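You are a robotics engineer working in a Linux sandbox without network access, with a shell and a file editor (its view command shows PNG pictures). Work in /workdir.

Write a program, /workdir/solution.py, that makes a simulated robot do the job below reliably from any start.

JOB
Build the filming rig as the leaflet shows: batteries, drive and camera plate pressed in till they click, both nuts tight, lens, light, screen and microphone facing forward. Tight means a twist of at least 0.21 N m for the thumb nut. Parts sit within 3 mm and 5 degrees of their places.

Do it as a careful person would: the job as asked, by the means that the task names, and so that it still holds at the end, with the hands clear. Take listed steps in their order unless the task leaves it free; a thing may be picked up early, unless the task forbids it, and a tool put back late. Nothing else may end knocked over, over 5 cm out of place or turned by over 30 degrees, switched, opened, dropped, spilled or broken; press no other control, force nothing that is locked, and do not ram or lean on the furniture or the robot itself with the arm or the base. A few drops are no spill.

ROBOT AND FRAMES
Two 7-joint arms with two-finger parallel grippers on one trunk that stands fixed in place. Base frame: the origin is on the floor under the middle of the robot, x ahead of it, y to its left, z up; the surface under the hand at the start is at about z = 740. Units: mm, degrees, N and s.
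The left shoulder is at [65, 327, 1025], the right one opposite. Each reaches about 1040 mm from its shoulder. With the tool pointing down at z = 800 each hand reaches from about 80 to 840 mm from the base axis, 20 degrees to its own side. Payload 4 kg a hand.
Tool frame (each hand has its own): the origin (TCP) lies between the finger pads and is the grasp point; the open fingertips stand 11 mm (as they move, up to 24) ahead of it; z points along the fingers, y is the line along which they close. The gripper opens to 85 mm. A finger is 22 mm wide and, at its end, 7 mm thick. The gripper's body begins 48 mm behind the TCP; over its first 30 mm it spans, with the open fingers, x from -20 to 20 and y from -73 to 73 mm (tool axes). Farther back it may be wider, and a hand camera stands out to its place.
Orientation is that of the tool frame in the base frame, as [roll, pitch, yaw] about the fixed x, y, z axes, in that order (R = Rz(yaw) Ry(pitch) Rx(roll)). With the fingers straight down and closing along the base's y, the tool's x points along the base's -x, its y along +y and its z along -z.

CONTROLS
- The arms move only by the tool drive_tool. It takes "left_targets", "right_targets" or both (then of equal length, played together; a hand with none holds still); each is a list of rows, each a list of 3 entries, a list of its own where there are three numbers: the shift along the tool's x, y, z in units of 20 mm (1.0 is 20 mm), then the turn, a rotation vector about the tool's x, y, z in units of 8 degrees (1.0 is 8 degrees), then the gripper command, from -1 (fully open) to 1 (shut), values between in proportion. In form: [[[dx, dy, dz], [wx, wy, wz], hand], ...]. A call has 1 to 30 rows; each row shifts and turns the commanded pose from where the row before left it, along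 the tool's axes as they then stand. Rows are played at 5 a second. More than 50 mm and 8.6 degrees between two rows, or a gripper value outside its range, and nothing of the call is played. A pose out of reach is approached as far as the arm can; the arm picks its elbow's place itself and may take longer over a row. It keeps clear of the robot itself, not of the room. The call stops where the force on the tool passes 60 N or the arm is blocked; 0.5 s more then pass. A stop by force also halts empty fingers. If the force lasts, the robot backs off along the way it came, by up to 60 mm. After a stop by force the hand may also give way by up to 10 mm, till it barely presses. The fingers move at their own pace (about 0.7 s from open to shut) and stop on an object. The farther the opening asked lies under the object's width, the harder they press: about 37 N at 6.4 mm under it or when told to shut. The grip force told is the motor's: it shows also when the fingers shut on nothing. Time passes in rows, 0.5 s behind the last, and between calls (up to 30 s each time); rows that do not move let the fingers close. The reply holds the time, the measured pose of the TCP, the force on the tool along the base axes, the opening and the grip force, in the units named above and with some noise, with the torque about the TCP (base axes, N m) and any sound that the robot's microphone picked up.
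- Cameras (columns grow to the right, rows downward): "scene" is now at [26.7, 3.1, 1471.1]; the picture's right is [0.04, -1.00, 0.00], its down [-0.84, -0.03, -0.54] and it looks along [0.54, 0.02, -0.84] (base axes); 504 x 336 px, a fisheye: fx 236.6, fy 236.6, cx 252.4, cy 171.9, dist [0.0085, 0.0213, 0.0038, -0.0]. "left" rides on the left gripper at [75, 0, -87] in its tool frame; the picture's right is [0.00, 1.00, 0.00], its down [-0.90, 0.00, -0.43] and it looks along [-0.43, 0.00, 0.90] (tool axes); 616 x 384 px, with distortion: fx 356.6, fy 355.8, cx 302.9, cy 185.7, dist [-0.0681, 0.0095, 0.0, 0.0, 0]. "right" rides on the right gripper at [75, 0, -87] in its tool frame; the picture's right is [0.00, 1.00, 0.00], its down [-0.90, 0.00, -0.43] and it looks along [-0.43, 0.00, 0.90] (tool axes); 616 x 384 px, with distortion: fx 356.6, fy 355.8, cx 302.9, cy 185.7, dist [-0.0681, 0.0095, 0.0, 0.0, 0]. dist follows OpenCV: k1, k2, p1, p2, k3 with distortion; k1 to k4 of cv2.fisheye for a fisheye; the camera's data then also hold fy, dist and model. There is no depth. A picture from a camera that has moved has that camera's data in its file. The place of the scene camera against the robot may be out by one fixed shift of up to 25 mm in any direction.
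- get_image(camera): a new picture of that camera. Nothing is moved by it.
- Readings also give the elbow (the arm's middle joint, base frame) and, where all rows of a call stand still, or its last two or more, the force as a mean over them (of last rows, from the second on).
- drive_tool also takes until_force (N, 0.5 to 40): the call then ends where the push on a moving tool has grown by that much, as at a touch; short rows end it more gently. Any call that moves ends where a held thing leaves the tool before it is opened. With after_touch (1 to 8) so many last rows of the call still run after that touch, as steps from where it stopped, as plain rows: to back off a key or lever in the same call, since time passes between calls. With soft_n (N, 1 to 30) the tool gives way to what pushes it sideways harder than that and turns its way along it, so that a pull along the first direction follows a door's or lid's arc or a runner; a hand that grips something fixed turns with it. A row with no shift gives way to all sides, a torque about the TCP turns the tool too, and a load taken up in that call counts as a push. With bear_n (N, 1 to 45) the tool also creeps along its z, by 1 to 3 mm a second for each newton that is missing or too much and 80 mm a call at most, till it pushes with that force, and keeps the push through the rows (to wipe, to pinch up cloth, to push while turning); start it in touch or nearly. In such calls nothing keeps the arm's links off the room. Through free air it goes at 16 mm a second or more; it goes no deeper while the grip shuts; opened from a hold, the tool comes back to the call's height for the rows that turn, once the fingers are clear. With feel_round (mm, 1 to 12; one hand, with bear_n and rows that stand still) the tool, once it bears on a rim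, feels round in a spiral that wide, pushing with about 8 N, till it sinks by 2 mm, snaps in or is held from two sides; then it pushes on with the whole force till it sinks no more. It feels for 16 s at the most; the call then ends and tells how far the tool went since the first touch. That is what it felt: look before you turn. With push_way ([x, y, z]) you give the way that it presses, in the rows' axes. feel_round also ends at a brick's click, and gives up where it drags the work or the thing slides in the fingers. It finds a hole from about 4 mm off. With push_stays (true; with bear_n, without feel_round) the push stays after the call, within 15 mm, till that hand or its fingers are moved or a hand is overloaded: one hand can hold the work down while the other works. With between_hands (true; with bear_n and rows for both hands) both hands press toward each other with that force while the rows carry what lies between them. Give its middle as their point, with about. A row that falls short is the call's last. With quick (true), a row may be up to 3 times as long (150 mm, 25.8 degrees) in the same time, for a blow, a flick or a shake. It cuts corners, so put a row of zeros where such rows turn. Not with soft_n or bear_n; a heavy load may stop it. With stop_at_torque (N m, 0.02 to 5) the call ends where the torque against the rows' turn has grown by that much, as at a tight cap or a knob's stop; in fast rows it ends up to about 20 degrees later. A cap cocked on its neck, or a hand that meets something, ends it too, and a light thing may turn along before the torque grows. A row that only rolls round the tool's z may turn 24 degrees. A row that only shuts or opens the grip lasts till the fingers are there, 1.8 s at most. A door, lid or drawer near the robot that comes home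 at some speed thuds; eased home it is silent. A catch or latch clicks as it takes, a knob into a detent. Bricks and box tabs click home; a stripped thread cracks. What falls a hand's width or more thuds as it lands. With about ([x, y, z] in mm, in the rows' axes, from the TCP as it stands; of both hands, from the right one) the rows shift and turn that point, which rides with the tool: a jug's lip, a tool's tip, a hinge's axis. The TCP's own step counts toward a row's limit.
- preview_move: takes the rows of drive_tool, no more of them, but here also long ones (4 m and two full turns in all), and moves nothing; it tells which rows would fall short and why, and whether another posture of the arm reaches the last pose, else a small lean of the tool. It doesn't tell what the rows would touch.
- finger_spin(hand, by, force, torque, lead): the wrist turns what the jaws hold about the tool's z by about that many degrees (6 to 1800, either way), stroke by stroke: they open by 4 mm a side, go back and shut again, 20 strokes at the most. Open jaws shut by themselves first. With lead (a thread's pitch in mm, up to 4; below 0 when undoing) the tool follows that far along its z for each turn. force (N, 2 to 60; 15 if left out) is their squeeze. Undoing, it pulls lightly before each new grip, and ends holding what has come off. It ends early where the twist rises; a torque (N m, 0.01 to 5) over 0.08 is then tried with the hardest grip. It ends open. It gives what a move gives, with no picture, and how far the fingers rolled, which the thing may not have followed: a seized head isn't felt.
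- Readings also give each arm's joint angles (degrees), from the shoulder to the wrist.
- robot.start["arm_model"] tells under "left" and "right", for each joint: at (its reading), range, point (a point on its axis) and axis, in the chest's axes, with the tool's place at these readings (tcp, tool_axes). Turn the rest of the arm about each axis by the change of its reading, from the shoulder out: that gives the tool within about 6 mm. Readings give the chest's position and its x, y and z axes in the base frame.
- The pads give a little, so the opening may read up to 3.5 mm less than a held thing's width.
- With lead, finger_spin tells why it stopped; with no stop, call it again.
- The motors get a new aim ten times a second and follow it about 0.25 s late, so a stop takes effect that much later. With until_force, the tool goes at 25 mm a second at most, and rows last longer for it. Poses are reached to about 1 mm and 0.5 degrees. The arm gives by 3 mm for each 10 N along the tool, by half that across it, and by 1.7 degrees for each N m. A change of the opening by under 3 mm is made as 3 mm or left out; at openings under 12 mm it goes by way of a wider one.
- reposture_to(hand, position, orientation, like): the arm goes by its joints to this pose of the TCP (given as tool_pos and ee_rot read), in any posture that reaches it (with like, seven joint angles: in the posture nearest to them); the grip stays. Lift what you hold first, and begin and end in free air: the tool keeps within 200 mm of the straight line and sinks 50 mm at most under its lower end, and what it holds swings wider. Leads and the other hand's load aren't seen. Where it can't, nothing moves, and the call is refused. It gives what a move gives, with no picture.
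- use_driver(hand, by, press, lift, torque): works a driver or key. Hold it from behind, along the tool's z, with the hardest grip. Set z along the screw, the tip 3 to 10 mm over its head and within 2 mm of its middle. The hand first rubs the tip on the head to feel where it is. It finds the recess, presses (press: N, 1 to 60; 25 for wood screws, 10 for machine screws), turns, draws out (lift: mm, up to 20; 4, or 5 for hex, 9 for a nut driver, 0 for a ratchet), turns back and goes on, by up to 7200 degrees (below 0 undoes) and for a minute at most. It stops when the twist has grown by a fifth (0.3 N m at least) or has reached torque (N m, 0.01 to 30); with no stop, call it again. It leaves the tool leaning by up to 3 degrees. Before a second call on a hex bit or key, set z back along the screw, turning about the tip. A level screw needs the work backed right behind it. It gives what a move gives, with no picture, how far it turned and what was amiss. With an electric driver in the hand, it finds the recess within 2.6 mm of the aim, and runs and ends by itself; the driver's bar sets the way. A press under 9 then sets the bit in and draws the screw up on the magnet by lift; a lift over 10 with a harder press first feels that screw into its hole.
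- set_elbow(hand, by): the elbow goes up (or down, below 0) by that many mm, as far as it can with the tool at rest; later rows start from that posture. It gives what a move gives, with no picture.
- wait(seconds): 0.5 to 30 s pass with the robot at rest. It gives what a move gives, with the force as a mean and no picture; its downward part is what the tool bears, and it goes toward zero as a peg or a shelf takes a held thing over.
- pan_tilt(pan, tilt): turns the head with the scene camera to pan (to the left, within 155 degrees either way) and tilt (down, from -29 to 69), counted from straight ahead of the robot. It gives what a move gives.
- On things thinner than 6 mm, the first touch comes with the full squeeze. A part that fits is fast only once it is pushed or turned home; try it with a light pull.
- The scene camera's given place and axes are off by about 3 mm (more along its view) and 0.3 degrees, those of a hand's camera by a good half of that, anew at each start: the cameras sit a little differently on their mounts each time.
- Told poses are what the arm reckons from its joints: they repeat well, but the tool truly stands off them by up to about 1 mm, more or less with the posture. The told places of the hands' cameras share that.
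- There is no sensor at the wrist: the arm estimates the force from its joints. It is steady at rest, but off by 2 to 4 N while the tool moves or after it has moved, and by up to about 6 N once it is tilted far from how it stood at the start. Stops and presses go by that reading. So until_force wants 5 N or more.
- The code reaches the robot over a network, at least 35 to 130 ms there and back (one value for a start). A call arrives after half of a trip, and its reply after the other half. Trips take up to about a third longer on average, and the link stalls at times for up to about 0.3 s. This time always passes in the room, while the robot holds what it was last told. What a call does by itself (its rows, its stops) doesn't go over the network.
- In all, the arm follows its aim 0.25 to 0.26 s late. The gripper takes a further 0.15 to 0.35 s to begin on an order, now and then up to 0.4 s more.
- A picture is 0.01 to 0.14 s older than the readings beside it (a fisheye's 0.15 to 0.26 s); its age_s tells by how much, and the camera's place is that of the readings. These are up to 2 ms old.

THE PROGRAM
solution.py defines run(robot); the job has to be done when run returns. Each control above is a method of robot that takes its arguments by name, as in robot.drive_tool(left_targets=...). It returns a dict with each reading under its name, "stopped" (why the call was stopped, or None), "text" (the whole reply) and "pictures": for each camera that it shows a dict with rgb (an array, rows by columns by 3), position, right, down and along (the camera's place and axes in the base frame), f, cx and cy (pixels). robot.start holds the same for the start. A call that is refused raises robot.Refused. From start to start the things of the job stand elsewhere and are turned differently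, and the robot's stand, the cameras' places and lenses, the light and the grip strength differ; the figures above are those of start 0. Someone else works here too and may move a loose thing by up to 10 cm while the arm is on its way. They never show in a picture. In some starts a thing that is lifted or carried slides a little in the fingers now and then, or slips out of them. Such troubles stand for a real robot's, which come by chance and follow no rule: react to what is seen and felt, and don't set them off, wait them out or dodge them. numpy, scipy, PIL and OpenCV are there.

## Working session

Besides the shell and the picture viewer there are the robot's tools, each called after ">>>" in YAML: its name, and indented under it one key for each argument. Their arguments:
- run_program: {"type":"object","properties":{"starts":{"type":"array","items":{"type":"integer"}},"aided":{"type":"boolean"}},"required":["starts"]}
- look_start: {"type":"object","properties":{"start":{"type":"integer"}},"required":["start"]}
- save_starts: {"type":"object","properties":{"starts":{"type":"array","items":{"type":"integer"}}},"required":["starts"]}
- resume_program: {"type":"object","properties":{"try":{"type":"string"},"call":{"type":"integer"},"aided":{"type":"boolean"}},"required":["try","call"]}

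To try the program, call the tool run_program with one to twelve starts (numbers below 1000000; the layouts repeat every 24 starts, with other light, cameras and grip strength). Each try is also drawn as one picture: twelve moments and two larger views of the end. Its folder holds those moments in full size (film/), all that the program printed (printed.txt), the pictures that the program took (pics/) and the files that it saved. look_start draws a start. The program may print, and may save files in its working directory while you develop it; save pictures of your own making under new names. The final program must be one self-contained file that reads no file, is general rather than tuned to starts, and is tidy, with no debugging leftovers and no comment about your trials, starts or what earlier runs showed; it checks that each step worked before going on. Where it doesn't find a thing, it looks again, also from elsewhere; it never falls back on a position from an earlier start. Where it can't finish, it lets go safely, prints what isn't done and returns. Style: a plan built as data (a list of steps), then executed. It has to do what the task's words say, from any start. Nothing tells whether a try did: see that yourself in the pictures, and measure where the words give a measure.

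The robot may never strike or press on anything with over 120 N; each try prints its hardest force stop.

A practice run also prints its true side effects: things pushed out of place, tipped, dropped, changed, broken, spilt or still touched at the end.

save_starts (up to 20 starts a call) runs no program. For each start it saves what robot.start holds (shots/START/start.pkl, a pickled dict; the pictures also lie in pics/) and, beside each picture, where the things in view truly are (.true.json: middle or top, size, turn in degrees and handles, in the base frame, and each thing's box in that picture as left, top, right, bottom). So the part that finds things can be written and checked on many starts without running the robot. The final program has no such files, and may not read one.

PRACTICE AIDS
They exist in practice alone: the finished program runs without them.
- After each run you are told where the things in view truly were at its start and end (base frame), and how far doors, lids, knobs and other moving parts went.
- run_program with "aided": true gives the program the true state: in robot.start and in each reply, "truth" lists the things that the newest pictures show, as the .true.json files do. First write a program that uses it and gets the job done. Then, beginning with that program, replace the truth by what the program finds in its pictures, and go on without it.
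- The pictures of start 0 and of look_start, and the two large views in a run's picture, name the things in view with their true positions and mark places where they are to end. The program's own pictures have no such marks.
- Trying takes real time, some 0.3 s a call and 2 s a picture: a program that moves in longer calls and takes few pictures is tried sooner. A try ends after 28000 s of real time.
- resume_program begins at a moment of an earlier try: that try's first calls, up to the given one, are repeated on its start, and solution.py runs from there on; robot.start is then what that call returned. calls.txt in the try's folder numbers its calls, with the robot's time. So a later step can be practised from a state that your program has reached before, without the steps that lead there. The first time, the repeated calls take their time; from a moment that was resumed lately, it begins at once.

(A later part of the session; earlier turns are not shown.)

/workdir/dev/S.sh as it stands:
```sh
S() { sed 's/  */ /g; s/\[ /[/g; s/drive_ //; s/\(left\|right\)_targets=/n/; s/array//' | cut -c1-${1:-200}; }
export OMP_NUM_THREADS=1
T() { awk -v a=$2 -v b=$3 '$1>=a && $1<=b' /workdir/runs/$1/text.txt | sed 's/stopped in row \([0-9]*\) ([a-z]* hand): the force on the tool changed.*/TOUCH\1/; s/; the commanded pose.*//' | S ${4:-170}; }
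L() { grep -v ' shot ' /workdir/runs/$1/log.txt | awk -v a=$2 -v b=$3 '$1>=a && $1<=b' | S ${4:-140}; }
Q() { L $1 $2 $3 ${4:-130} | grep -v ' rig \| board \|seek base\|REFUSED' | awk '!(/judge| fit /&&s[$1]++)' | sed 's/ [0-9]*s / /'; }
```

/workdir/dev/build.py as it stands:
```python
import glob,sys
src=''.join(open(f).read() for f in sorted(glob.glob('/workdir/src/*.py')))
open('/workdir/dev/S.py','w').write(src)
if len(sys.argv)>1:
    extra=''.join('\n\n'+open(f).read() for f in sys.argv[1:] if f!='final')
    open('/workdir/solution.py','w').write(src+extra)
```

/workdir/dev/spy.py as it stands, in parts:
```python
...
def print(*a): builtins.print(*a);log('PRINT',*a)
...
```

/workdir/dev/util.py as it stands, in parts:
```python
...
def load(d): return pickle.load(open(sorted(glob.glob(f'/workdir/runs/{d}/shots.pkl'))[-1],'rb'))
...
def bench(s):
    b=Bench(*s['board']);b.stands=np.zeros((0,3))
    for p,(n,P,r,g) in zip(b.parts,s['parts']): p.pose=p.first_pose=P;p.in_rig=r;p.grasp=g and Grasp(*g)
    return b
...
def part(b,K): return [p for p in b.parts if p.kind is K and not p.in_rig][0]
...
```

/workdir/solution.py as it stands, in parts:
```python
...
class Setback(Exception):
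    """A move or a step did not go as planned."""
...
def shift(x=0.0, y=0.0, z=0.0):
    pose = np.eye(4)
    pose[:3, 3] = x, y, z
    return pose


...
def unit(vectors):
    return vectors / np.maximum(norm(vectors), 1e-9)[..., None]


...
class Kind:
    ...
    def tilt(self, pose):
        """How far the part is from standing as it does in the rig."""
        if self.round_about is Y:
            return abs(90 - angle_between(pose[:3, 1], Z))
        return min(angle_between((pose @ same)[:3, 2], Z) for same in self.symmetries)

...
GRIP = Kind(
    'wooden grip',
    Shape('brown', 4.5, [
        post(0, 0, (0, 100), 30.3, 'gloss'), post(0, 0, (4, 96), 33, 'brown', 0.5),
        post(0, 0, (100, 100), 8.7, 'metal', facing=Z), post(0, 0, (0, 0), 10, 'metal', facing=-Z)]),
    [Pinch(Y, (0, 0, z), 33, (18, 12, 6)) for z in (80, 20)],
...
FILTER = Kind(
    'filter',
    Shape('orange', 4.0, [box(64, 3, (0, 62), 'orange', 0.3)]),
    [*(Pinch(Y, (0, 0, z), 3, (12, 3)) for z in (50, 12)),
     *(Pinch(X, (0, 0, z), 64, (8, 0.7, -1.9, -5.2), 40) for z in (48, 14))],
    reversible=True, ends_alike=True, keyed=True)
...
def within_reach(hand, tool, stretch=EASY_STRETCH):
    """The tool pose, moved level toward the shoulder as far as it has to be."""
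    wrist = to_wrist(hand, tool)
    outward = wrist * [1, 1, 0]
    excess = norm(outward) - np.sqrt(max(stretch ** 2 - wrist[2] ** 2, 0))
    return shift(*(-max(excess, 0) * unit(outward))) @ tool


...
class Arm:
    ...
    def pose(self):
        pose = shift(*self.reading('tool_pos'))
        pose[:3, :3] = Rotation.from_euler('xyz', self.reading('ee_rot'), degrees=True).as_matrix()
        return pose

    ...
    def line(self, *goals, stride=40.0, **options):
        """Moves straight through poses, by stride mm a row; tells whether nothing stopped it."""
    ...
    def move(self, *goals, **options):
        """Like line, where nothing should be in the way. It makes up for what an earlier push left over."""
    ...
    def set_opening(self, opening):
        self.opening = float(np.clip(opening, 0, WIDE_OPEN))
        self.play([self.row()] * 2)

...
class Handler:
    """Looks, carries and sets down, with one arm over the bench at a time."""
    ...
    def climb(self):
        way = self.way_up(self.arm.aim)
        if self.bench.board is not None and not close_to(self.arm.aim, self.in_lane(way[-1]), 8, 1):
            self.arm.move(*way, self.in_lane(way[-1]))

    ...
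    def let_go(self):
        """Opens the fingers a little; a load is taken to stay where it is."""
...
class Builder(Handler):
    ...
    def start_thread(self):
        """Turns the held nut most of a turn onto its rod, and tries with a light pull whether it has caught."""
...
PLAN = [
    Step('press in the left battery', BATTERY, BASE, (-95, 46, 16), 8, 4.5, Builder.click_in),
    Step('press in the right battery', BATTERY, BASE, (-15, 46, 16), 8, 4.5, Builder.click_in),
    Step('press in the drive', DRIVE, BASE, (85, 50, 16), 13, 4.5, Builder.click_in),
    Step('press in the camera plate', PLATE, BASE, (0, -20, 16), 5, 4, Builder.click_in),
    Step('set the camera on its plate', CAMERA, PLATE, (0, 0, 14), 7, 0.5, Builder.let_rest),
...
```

```bash
cd /workdir/dev; cmp ../solution.py ../final_v2.txt && echo same
cat > drops.py <<'EOF'
def quick(s,step,part):
    if part.grasp: s.start_thread();s.let_go()
PLAN[8].finish=PLAN[9].finish=quick
_take=Handler.take;DROPPED=set()
def w(s,t):
    if any(p.kind is GRIP and p.first_pose is not None and GRIP.tilt(p.first_pose)>60 for p in s.bench.parts): DROPPED.add(GRIP)
    _take(s,t);a=s.arm;p=a.load
    if not p or p.kind in DROPPED or p.kind not in (GRIP,FILTER): return
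    DROPPED.add(p.kind);rng=np.random.default_rng(int(abs(a.pose[0,3])*100));mode=rng.random()<.4
    print('DROP',p.kind.name,'still' if mode else 'moving')
    if mode: a.move(within_reach(a.hand,shift(z=rng.uniform(50,190))@a.aim));a.set_opening(a.width+20)
    else:
        s.climb();d=unit((s.bench.board[:3,3]-a.aim[:3,3])*[1,1,0]);a.opening=min(a.width+20,85);a.line(shift(*(80*d))@a.aim,stride=12)
    a.set_opening(0);raise Setback('dropped')
Handler.take=w
EOF
python3 build.py spy.py drops.py; python3 -c "import ast;ast.parse(open('/workdir/solution.py').read())"
```

```text
same
```

>>> run_program:
  starts: [178,202,168,169,170,171,172,173]
  aided: true

```text
start 178: the program ran to its end; ended at 1545 s after 850 calls; force stops 0; side effects: none; picture: runs/026_start178/film.png
truly, at the start (base frame, mm): rig base middle [384.0, -52.0, 814.0], turned -89.0 degrees; wooden grip middle [571.0, 34.0, 798.0], turned -155.0 degrees; wooden grip middle [663.0, -241.0, 757.0], turned 87.0 degrees; video camera middle [296.0, 354.0, 784.0], turned 136.0 degrees; top bar middle [411.0, -478.0, 762.0], turned -31.0 degrees; video light middle [494.0, -249.0, 784.0], turned -113.0 degrees; warm filter middle [479.0, 340.0, 779.0], turned 1.0 degrees; sound receiver middle [483.0, -27.0, 776.0], turned -78.0 degrees; microphone cradle middle [356.0, -302.0, 770.0], turned 102.0 degrees; microphone middle [398.0, -351.0, 766.0], turned -89.0 degrees; rig battery middle [572.0, 157.0, 761.0], turned 13.0 degrees; thumb nut middle [370.0, 252.0, 755.0], turned 90.0 degrees; rig battery middle [559.0, -88.0, 761.0], turned -161.0 degrees; thumb nut middle [404.0, -248.0, 755.0], turned -19.0 degrees; video drive middle [535.0, -140.0, 778.0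], turned 1.0 degrees; camera plate middle [286.0, 209.0, 758.0], turned -4.0 degrees
truly, at the end (base frame, mm): rig base middle [383.0, -52.0, 814.0], turned -90.0 degrees; wooden grip middle [363.0, 58.0, 814.0], turned -19.0 degrees; wooden grip middle [363.0, -162.0, 814.0], turned -162.0 degrees; video camera middle [345.0, -52.0, 814.0], turned -88.0 degrees; top bar middle [363.0, -51.0, 874.0], turned 90.0 degrees; video light middle [362.0, 9.0, 908.0], turned -90.0 degrees; warm filter middle [355.0, 9.0, 929.0], turned -90.0 degrees; sound receiver middle [363.0, -51.0, 900.0], turned -90.0 degrees; microphone cradle middle [364.0, -111.0, 894.0], turned -90.0 degrees; microphone middle [363.0, -111.0, 912.0], turned -90.0 degrees; rig battery middle [428.0, 43.0, 777.0], turned 91.0 degrees; thumb nut middle [362.0, 58.0, 886.0], turned -39.0 degrees; rig battery middle [429.0, -37.0, 777.0], turned 91.0 degrees; thumb nut middle [363.0, -162.0, 886.0], turned -158.0 degrees; video drive middle [433.0, -137.0, 794.0], turned 90.0 degrees
slide the right grip on: the wooden grip is not seen in its place
tighten the left thumb nut: the thumb nut is not where it was
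DROP filter still
slide the filter into the light: dropped
The rig is built.

start 202: the program ran to its end; ended at 1650 s after 881 calls; force stops 0; side effects: none; picture: runs/026_start202/film.png
truly, at the start (base frame, mm): rig base middle [384.0, -52.0, 814.0], turned -89.0 degrees; wooden grip middle [571.0, 34.0, 798.0], turned -155.0 degrees; wooden grip middle [663.0, -241.0, 757.0], turned 87.0 degrees; video camera middle [296.0, 354.0, 784.0], turned 136.0 degrees; top bar middle [411.0, -478.0, 762.0], turned -31.0 degrees; video light middle [494.0, -249.0, 784.0], turned -113.0 degrees; warm filter middle [479.0, 340.0, 779.0], turned 1.0 degrees; sound receiver middle [483.0, -27.0, 776.0], turned -78.0 degrees; microphone cradle middle [356.0, -302.0, 770.0], turned 102.0 degrees; microphone middle [398.0, -351.0, 766.0], turned -89.0 degrees; rig battery middle [572.0, 157.0, 761.0], turned 13.0 degrees; thumb nut middle [370.0, 252.0, 755.0], turned 90.0 degrees; rig battery middle [559.0, -88.0, 761.0], turned -161.0 degrees; thumb nut middle [404.0, -248.0, 755.0], turned -19.0 degrees; video drive middle [535.0, -140.0, 778.0], turned 1.0 degrees; camera plate middle [286.0, 209.0, 758.0], turned -4.0 degrees
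truly, at the end (base frame, mm): rig base middle [384.0, -52.0, 814.0], turned -89.0 degrees; wooden grip middle [363.0, 57.0, 814.0], turned -31.0 degrees; wooden grip middle [366.0, -162.0, 814.0], turned -168.0 degrees; video camera middle [346.0, -52.0, 814.0], turned -90.0 degrees; top bar middle [364.0, -51.0, 874.0], turned 91.0 degrees; video light middle [363.0, 9.0, 908.0], turned -89.0 degrees; warm filter middle [355.0, 9.0, 929.0], turned 91.0 degrees; sound receiver middle [365.0, -51.0, 900.0], turned -89.0 degrees; microphone cradle middle [365.0, -112.0, 894.0], turned -90.0 degrees; microphone middle [366.0, -111.0, 912.0], turned -90.0 degrees; rig battery middle [429.0, 44.0, 777.0], turned 91.0 degrees; thumb nut middle [363.0, 58.0, 886.0], turned -53.0 degrees; rig battery middle [430.0, -36.0, 777.0], turned 91.0 degrees; thumb nut middle [366.0, -162.0, 886.0], turned -149.0 degrees; video drive middle [435.0, -136.0, 794.0], turned 91.0 degrees
slide the right grip on: the wooden grip is not seen in its place
slide the right grip on: the wooden grip lay where it could not be gripped
DROP filter moving
slide the filter into the light: dropped
The rig is built.

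start 168: the program ran to its end; ended at 1253 s after 736 calls; force stops 0; side effects: none; picture: runs/026_start168/film.png
truly, at the start (base frame, mm): rig base middle [438.0, 33.0, 814.0], turned -89.0 degrees; wooden grip middle [526.0, 336.0, 798.0], turned -68.0 degrees; wooden grip middle [558.0, -233.0, 798.0], turned 106.0 degrees; video camera middle [377.0, 397.0, 784.0], turned -45.0 degrees; top bar middle [459.0, -384.0, 764.0], turned 173.0 degrees; video light middle [575.0, -163.0, 784.0], turned -173.0 degrees; warm filter middle [531.0, 425.0, 779.0], turned 1.0 degrees; sound receiver middle [583.0, 228.0, 776.0], turned 151.0 degrees; microphone cradle middle [317.0, -97.0, 770.0], turned -83.0 degrees; microphone middle [454.0, -267.0, 766.0], turned -89.0 degrees; rig battery middle [634.0, 165.0, 761.0], turned 39.0 degrees; thumb nut middle [337.0, 267.0, 755.0], turned -31.0 degrees; rig battery middle [622.0, 73.0, 761.0], turned -152.0 degrees; thumb nut middle [475.0, -308.0, 755.0], turned -86.0 degrees; video drive middle [590.0, -54.0, 778.0], turned 1.0 degrees; camera plate middle [317.0, 185.0, 758.0], turned -161.0 degrees
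truly, at the end (base frame, mm): rig base middle [438.0, 33.0, 814.0], turned -89.0 degrees; wooden grip middle [417.0, 143.0, 814.0], turned -76.0 degrees; wooden grip middle [420.0, -77.0, 814.0], turned 77.0 degrees; video camera middle [401.0, 32.0, 814.0], turned -89.0 degrees; top bar middle [418.0, 34.0, 874.0], turned -89.0 degrees; video light middle [417.0, 93.0, 908.0], turned -89.0 degrees; warm filter middle [410.0, 93.0, 930.0], turned -178.0 degrees; sound receiver middle [419.0, 34.0, 900.0], turned -89.0 degrees; microphone cradle middle [419.0, -27.0, 894.0], turned -90.0 degrees; microphone middle [420.0, -26.0, 912.0], turned -90.0 degrees; rig battery middle [484.0, 49.0, 777.0], turned 91.0 degrees; thumb nut middle [417.0, 143.0, 886.0], turned 153.0 degrees; rig battery middle [483.0, 129.0, 777.0], turned -89.0 degrees; thumb nut middle [420.0, -77.0, 886.0], turned 74.0 degrees; video drive middle [490.0, -51.0, 794.0], turned -89.0 degrees
DROP wooden grip still
slide the left grip on: dropped
DROP filter still
slide the filter into the light: dropped
The rig is built.

start 169: the program ran to its end; ended at 1593 s after 921 calls; force stops 0; side effects: none; picture: runs/026_start169/film.png
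truly, at the start (base frame, mm): rig base middle [493.0, -96.0, 814.0], turned -90.0 degrees; wooden grip middle [681.0, 39.0, 798.0], turned -113.0 degrees; wooden grip middle [656.0, -326.0, 798.0], turned 31.0 degrees; video camera middle [466.0, 370.0, 781.0], turned -146.0 degrees; top bar middle [353.0, -356.0, 756.0], turned -91.0 degrees; video light middle [602.0, -352.0, 784.0], turned 82.0 degrees; warm filter middle [593.0, 294.0, 779.0], turned 0.0 degrees; sound receiver middle [695.0, -76.0, 776.0], turned 160.0 degrees; microphone cradle middle [462.0, -341.0, 770.0], turned -54.0 degrees; microphone middle [542.0, -450.0, 761.0], turned -84.0 degrees; rig battery middle [593.0, 218.0, 761.0], turned 175.0 degrees; thumb nut middle [365.0, 96.0, 755.0], turned -16.0 degrees; rig battery middle [651.0, 140.0, 761.0], turned 94.0 degrees; thumb nut middle [453.0, -526.0, 755.0], turned 6.0 degrees; video drive middle [642.0, -186.0, 778.0], turned 0.0 degrees; camera plate middle [367.0, -4.0, 758.0], turned 116.0 degrees
truly, at the end (base frame, mm): rig base middle [493.0, -96.0, 814.0], turned -90.0 degrees; wooden grip middle [474.0, 14.0, 814.0], turned 52.0 degrees; wooden grip middle [473.0, -205.0, 814.0], turned -119.0 degrees; video camera middle [456.0, -95.0, 814.0], turned -90.0 degrees; top bar middle [474.0, -96.0, 874.0], turned -90.0 degrees; video light middle [473.0, -35.0, 908.0], turned -90.0 degrees; warm filter middle [466.0, -36.0, 929.0], turned -90.0 degrees; sound receiver middle [474.0, -96.0, 900.0], turned -90.0 degrees; microphone cradle middle [474.0, -155.0, 894.0], turned 90.0 degrees; microphone middle [475.0, -156.0, 912.0], turned -90.0 degrees; rig battery middle [540.0, -1.0, 777.0], turned -90.0 degrees; thumb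 nut middle [474.0, 14.0, 886.0], turned 153.0 degrees; rig battery middle [539.0, -81.0, 777.0], turned -90.0 degrees; thumb nut middle [473.0, -206.0, 886.0], turned -6.0 degrees
press in the left battery: stopped in row 5 (left hand): the held thing left the tool; the commanded pose is now the measured one
set the camera on its plate: stopped (left hand): the held thing left the tool; the commanded pose is now the measured one
DROP wooden grip still
slide the left grip on: dropped
DROP filter moving
slide the filter into the light: dropped
slide the filter into the light: the fingers did not close on the filter
The rig is built.

start 170: the program ran to its end; ended at 1401 s after 815 calls; force stops 0; side effects: none; picture: runs/026_start170/film.png
truly, at the start (base frame, mm): rig base middle [585.0, -140.0, 814.0], turned -90.0 degrees; wooden grip middle [631.0, 180.0, 798.0], turned 155.0 degrees; wooden grip middle [694.0, -467.0, 798.0], turned -77.0 degrees; video camera middle [508.0, 270.0, 784.0], turned -8.0 degrees; top bar middle [563.0, -586.0, 758.0], turned -16.0 degrees; video light middle [759.0, -358.0, 784.0], turned -159.0 degrees; warm filter middle [685.0, 250.0, 779.0], turned 0.0 degrees; sound receiver middle [678.0, 46.0, 776.0], turned 8.0 degrees; microphone cradle middle [530.0, -317.0, 770.0], turned -18.0 degrees; microphone middle [514.0, -434.0, 761.0], turned -52.0 degrees; rig battery middle [710.0, -12.0, 761.0], turned -7.0 degrees; thumb nut middle [448.0, 145.0, 753.0], turned -87.0 degrees; rig battery middle [760.0, -162.0, 761.0], turned 21.0 degrees; thumb nut middle [476.0, -266.0, 755.0], turned 168.0 degrees; video drive middle [735.0, -230.0, 778.0], turned 0.0 degrees; camera plate middle [608.0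, 103.0, 758.0], turned -19.0 degrees
truly, at the end (base frame, mm): rig base middle [586.0, -140.0, 814.0], turned -90.0 degrees; wooden grip middle [566.0, -30.0, 814.0], turned -134.0 degrees; wooden grip middle [567.0, -250.0, 814.0], turned 22.0 degrees; video camera middle [549.0, -140.0, 814.0], turned -90.0 degrees; top bar middle [567.0, -141.0, 874.0], turned 90.0 degrees; video light middle [566.0, -81.0, 908.0], turned -91.0 degrees; warm filter middle [558.0, -81.0, 929.0], turned -91.0 degrees; sound receiver middle [567.0, -141.0, 900.0], turned -90.0 degrees; microphone cradle middle [567.0, -201.0, 894.0], turned -90.0 degrees; microphone middle [567.0, -201.0, 912.0], turned -90.0 degrees; rig battery middle [632.0, -125.0, 777.0], turned 90.0 degrees; thumb nut middle [566.0, -30.0, 886.0], turned 158.0 degrees; rig battery middle [632.0, -45.0, 777.0], turned 90.0 degrees; thumb nut middle [567.0, -250.0, 886.0], turned 51.0 degrees; video drive middle [637.0, -225.0, 794.0], turned -90.0 degrees
press in the camera plate: the camera plate did not come up in the fingers
DROP wooden grip still
slide the left grip on: dropped
DROP filter still
slide the filter into the light: dropped
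The rig is built.

start 171: the program ran to its end; ended at 1399 s after 845 calls; force stops 0; side effects: none; picture: runs/026_start171/film.png
truly, at the start (base frame, mm): rig base middle [585.0, -140.0, 814.0], turned -90.0 degrees; wooden grip middle [699.0, 176.0, 798.0], turned -144.0 degrees; wooden grip middle [736.0, -404.0, 798.0], turned -147.0 degrees; video camera middle [575.0, 174.0, 784.0], turned 171.0 degrees; top bar middle [625.0, -525.0, 766.0], turned 0.0 degrees; video light middle [790.0, -420.0, 784.0], turned -85.0 degrees; warm filter middle [685.0, 250.0, 779.0], turned 0.0 degrees; sound receiver middle [722.0, -1.0, 776.0], turned 45.0 degrees; microphone cradle middle [481.0, -449.0, 770.0], turned 142.0 degrees; microphone middle [596.0, -440.0, 766.0], turned -90.0 degrees; rig battery middle [781.0, -148.0, 761.0], turned -151.0 degrees; thumb nut middle [518.0, 279.0, 755.0], turned -150.0 degrees; rig battery middle [778.0, -276.0, 761.0], turned -161.0 degrees; thumb nut middle [466.0, -359.0, 755.0], turned 41.0 degrees; video drive middle [735.0, -230.0, 778.0], turned 0.0 degrees; camera plate middle [473.0, 63.0, 758.0], turned 98.0 degrees
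truly, at the end (base frame, mm): rig base middle [585.0, -139.0, 814.0], turned -90.0 degrees; wooden grip middle [565.0, -29.0, 814.0], turned -83.0 degrees; wooden grip middle [565.0, -250.0, 814.0], turned -102.0 degrees; video camera middle [548.0, -139.0, 814.0], turned -90.0 degrees; top bar middle [566.0, -140.0, 874.0], turned 90.0 degrees; video light middle [565.0, -80.0, 908.0], turned -89.0 degrees; warm filter middle [558.0, -79.0, 930.0], turned -155.0 degrees; sound receiver middle [565.0, -140.0, 900.0], turned -90.0 degrees; microphone middle [567.0, -200.0, 912.0], turned -90.0 degrees; rig battery middle [631.0, -44.0, 777.0], turned -90.0 degrees; thumb nut middle [565.0, -29.0, 886.0], turned 52.0 degrees; rig battery middle [631.0, -124.0, 777.0], turned -90.0 degrees; thumb nut middle [565.0, -249.0, 886.0], turned -102.0 degrees; video drive middle [635.0, -224.0, 794.0], turned -90.0 degrees
press in the drive: stopped in row 6 (right hand): the held thing left the tool; the commanded pose is now the measured one
DROP wooden grip still
slide the left grip on: dropped
DROP filter still
slide the filter into the light: dropped
The rig is built.

start 172: the program ran to its end; ended at 1499 s after 822 calls; force stops 0; side effects: none; picture: runs/026_start172/film.png
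truly, at the start (base frame, mm): rig base middle [535.0, -90.0, 814.0], turned -90.0 degrees; wooden grip middle [735.0, 210.0, 798.0], turned -94.0 degrees; wooden grip middle [718.0, -319.0, 798.0], turned 85.0 degrees; video camera middle [498.0, 250.0, 784.0], turned 6.0 degrees; top bar middle [508.0, -518.0, 762.0], turned -167.0 degrees; video light middle [705.0, -386.0, 784.0], turned -43.0 degrees; warm filter middle [635.0, 300.0, 779.0], turned 0.0 degrees; sound receiver middle [726.0, 73.0, 776.0], turned 84.0 degrees; microphone cradle middle [674.0, -246.0, 770.0], turned 136.0 degrees; microphone middle [458.0, -333.0, 761.0], turned 145.0 degrees; rig battery middle [671.0, 67.0, 761.0], turned -108.0 degrees; thumb nut middle [397.0, -47.0, 752.0], turned -39.0 degrees; rig battery middle [730.0, -132.0, 761.0], turned 163.0 degrees; thumb nut middle [422.0, -208.0, 755.0], turned 52.0 degrees; video drive middle [685.0, -180.0, 778.0], turned 0.0 degrees; camera plate middle [540.0, 145.0, 758.0], turned -131.0 degrees
truly, at the end (base frame, mm): rig base middle [536.0, -90.0, 814.0], turned -90.0 degrees; wooden grip middle [516.0, 20.0, 814.0], turned -159.0 degrees; wooden grip middle [515.0, -200.0, 814.0], turned -138.0 degrees; video camera middle [498.0, -91.0, 814.0], turned -90.0 degrees; top bar middle [515.0, -91.0, 874.0], turned 90.0 degrees; video light middle [515.0, -31.0, 908.0], turned -91.0 degrees; warm filter middle [508.0, -31.0, 929.0], turned 89.0 degrees; sound receiver middle [515.0, -91.0, 900.0], turned -90.0 degrees; microphone cradle middle [515.0, -150.0, 894.0], turned 90.0 degrees; microphone middle [516.0, -151.0, 912.0], turned -90.0 degrees; thumb nut middle [515.0, 20.0, 886.0], turned 146.0 degrees; rig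 battery middle [582.0, -75.0, 777.0], turned 91.0 degrees; thumb nut middle [516.0, -200.0, 886.0], turned -52.0 degrees; video drive middle [586.0, -175.0, 794.0], turned -90.0 degrees
DROP wooden grip moving
slide the left grip on: dropped
DROP filter moving
slide the filter into the light: dropped
slide the filter into the light: stopped in row 5 (left hand): the held thing left the tool; the commanded pose is now the measured one
The rig is built.

start 173: the program ran to its end; ended at 1232 s after 729 calls; force stops 0; side effects: none; picture: runs/026_start173/film.png
truly, at the start (base frame, mm): rig base middle [522.0, -39.0, 814.0], turned -97.0 degrees; wooden grip middle [767.0, 135.0, 798.0], turned -103.0 degrees; wooden grip middle [784.0, -263.0, 798.0], turned 100.0 degrees; video camera middle [578.0, 279.0, 784.0], turned 84.0 degrees; top bar middle [661.0, -540.0, 757.0], turned 6.0 degrees; video light middle [737.0, -410.0, 784.0], turned 23.0 degrees; warm filter middle [685.0, 300.0, 779.0], turned 0.0 degrees; sound receiver middle [700.0, 121.0, 776.0], turned 120.0 degrees; microphone cradle middle [568.0, -459.0, 770.0], turned 163.0 degrees; microphone middle [477.0, -270.0, 761.0], turned 43.0 degrees; rig battery middle [779.0, -36.0, 761.0], turned 34.0 degrees; thumb nut middle [497.0, 301.0, 755.0], turned 140.0 degrees; rig battery middle [764.0, -118.0, 761.0], turned 78.0 degrees; thumb nut middle [641.0, -319.0, 755.0], turned 165.0 degrees; video drive middle [735.0, -180.0, 778.0], turned 0.0 degrees; camera plate middle [476.0, 166.0, 758.0], turned -19.0 degrees
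truly, at the end (base frame, mm): rig base middle [522.0, -39.0, 814.0], turned -97.0 degrees; wooden grip middle [516.0, 72.0, 814.0], turned -137.0 degrees; wooden grip middle [488.0, -145.0, 814.0], turned -116.0 degrees; video camera middle [485.0, -33.0, 814.0], turned -97.0 degrees; top bar middle [503.0, -36.0, 874.0], turned 83.0 degrees; video light middle [510.0, 24.0, 908.0], turned -97.0 degrees; warm filter middle [502.0, 25.0, 929.0], turned 83.0 degrees; sound receiver middle [503.0, -35.0, 900.0], turned -97.0 degrees; microphone cradle middle [495.0, -95.0, 894.0], turned -97.0 degrees; microphone middle [496.0, -94.0, 912.0], turned -97.0 degrees; thumb nut middle [516.0, 73.0, 886.0], turned -57.0 degrees; rig battery middle [580.0, 50.0, 777.0], turned 83.0 degrees; thumb nut middle [488.0, -145.0, 886.0], turned 30.0 degrees; video drive middle [561.0, -129.0, 794.0], turned -97.0 degrees
DROP wooden grip still
slide the left grip on: dropped
DROP filter still
slide the filter into the light: dropped
The rig is built.
```

```bash
cd /workdir/dev; cp ../final_v2.txt ../solution.py; source S.sh; python3 - <<'EOF'
import pickle,glob
for d in sorted(glob.glob('/workdir/runs/026*')):
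    T=pickle.load(open(d+'/end.pkl','rb'));print(d[-3:],[(t['name'][-6:],t['tilt']) for t in T if t['name'] in('wooden grip','warm filter')])
EOF
for s in 168 171; do n=$(grep "DROP filter" ../runs/026_start$s/log.txt | cut -d' ' -f1); Q 026_start$s $n $((n+170)) 140 | grep "filter" | grep -v "held\|plan"| head -9; done
```

```text
168 [('n grip', 0), ('n grip', 0), ('filter', 90)]
169 [('n grip', 0), ('n grip', 0), ('filter', 0)]
170 [('n grip', 0), ('n grip', 0), ('filter', 0)]
171 [('n grip', 0), ('n grip', 0), ('filter', 90)]
172 [('n grip', 0), ('n grip', 0), ('filter', 180)]
173 [('n grip', 0), ('n grip', 0), ('filter', 0)]
178 [('n grip', 0), ('n grip', 0), ('filter', 0)]
202 [('n grip', 0), ('n grip', 0), ('filter', 180)]
604 PRINT DROP filter still
607 PRINT slide the filter into the light: dropped
652 seek filter 0.42 (([529.2, 423.4, 779.4]), 89) err [0.2 0.4 0.4] yaw 77.8 tilt 89.3/3 4s
661 judge filter 0.62 [529.3 423.7 779.3] 90 err [0.3 0.7 0.3] yaw -84.6 tilt 89.7/3
690 fit let_rest>inspect filter 0.63 [1. 0.4 0.4] [-0.2 -0.2 0.6] err [-0.3 -0.3 1.7] yaw -88.7 tilt 0.5/90
708 PRINT DROP filter still
711 PRINT slide the filter into the light: dropped
756 seek filter 0.42 (([682. , 249. , 778.2]), 90) err [0. -0. -0.8] yaw 85.7 tilt 89.8/3 4s
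767 judge filter 0.52 [681.8 249.1 777.8] 89 err [-0.2 0.1 -1.2] yaw 75.9 tilt 89.3/3
798 fit let_rest>inspect filter 0.38 [0.1 1. 1.1] [-0. 0.1 0.4] err [-1.4 -0.9 1.1] yaw 65.7 tilt 0.2/90
```

```bash
cd /workdir; cmp solution.py final_v2.txt && echo same; ls src dev; wc -l src/*
```

```text
same
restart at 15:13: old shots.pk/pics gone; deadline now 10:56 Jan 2
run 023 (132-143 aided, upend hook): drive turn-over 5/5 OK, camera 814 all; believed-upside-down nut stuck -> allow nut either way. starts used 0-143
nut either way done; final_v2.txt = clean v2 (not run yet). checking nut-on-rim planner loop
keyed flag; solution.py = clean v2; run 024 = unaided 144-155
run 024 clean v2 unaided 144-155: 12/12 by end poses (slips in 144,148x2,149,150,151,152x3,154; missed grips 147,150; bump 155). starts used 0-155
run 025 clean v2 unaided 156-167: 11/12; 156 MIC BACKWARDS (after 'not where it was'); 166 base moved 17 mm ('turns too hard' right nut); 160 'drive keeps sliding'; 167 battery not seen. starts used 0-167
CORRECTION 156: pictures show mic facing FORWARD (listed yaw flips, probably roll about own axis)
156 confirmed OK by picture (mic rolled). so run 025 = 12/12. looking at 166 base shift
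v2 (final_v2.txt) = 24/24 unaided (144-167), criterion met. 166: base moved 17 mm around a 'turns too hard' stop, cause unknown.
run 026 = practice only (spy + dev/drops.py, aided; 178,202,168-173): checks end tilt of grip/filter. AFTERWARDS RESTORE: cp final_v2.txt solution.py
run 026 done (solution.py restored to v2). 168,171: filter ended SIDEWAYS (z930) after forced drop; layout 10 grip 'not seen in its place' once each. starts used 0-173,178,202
dev:
S.py
S.sh
build.py
chk.py
col.py
col2.py
col3.py
dims.py
drops.py
dry.py
e1.py
ed.py
face.py
flip.py
force_measure.py
lib0.py
lw.py
m.png
m2.png
mic_test.py
mkheld.py
mkresume.py
mock.py
mont.py
nuts.py
only_survey.py
resume.py
sl.py
slips.py
spy.py
stress.py
t.py
t1.py
t2.py
t3.py
tab.py
tf.py
tfind.py
theld.py
tl.py
torque_test.py
upend.py
util.py
x1.py

src:
a_geometry.py
b_shapes.py
c_parts.py
d_sight.py
e_find.py
f_motion.py
g_plan.py
h_handle.py
i_build.py
   106 src/a_geometry.py
   183 src/b_shapes.py
   279 src/c_parts.py
   278 src/d_sight.py
   234 src/e_find.py
   200 src/f_motion.py
   171 src/g_plan.py
   229 src/h_handle.py
   375 src/i_build.py
  2055 total
```

```bash
cd /workdir; grep -n "flips\|likeliest" src/*
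```

```text
src/c_parts.py:68:    def flips(self):
src/c_parts.py:71:        flips = [self.turned(vector) for vector in Rotation.create_group('O').as_rotvec(degrees=True)]
src/c_parts.py:72:        return [flip for flip in flips
src/c_parts.py:114:    def likeliest(self, pose, last):
src/d_sight.py:139:        """For each outline point after a small move: pixels to the likeliest edge, and trust in it."""
src/e_find.py:178:        def likeliest(count):
src/e_find.py:186:        found += [self.judge(views, part, pose @ flip) for pose in likeliest(5) for flip in kind.flips]
src/e_find.py:187:        found = [self.refine(views, part, pose) for pose in likeliest(4)]
src/e_find.py:188:        found += [self.refine(views, part, pose @ flip) for pose in likeliest(1) for flip in kind.flips]
src/e_find.py:205:                part.pose = self.faced(views, part, part.kind.likeliest(pose, last))
src/h_handle.py:167:        flips = part.kind.flips if part.kind.tilt(part.pose) > 35 else []
src/h_handle.py:168:        score, pose = highest(self.bench.refine(views, part, part.pose @ flip) for flip in (np.eye(4), *flips))
```

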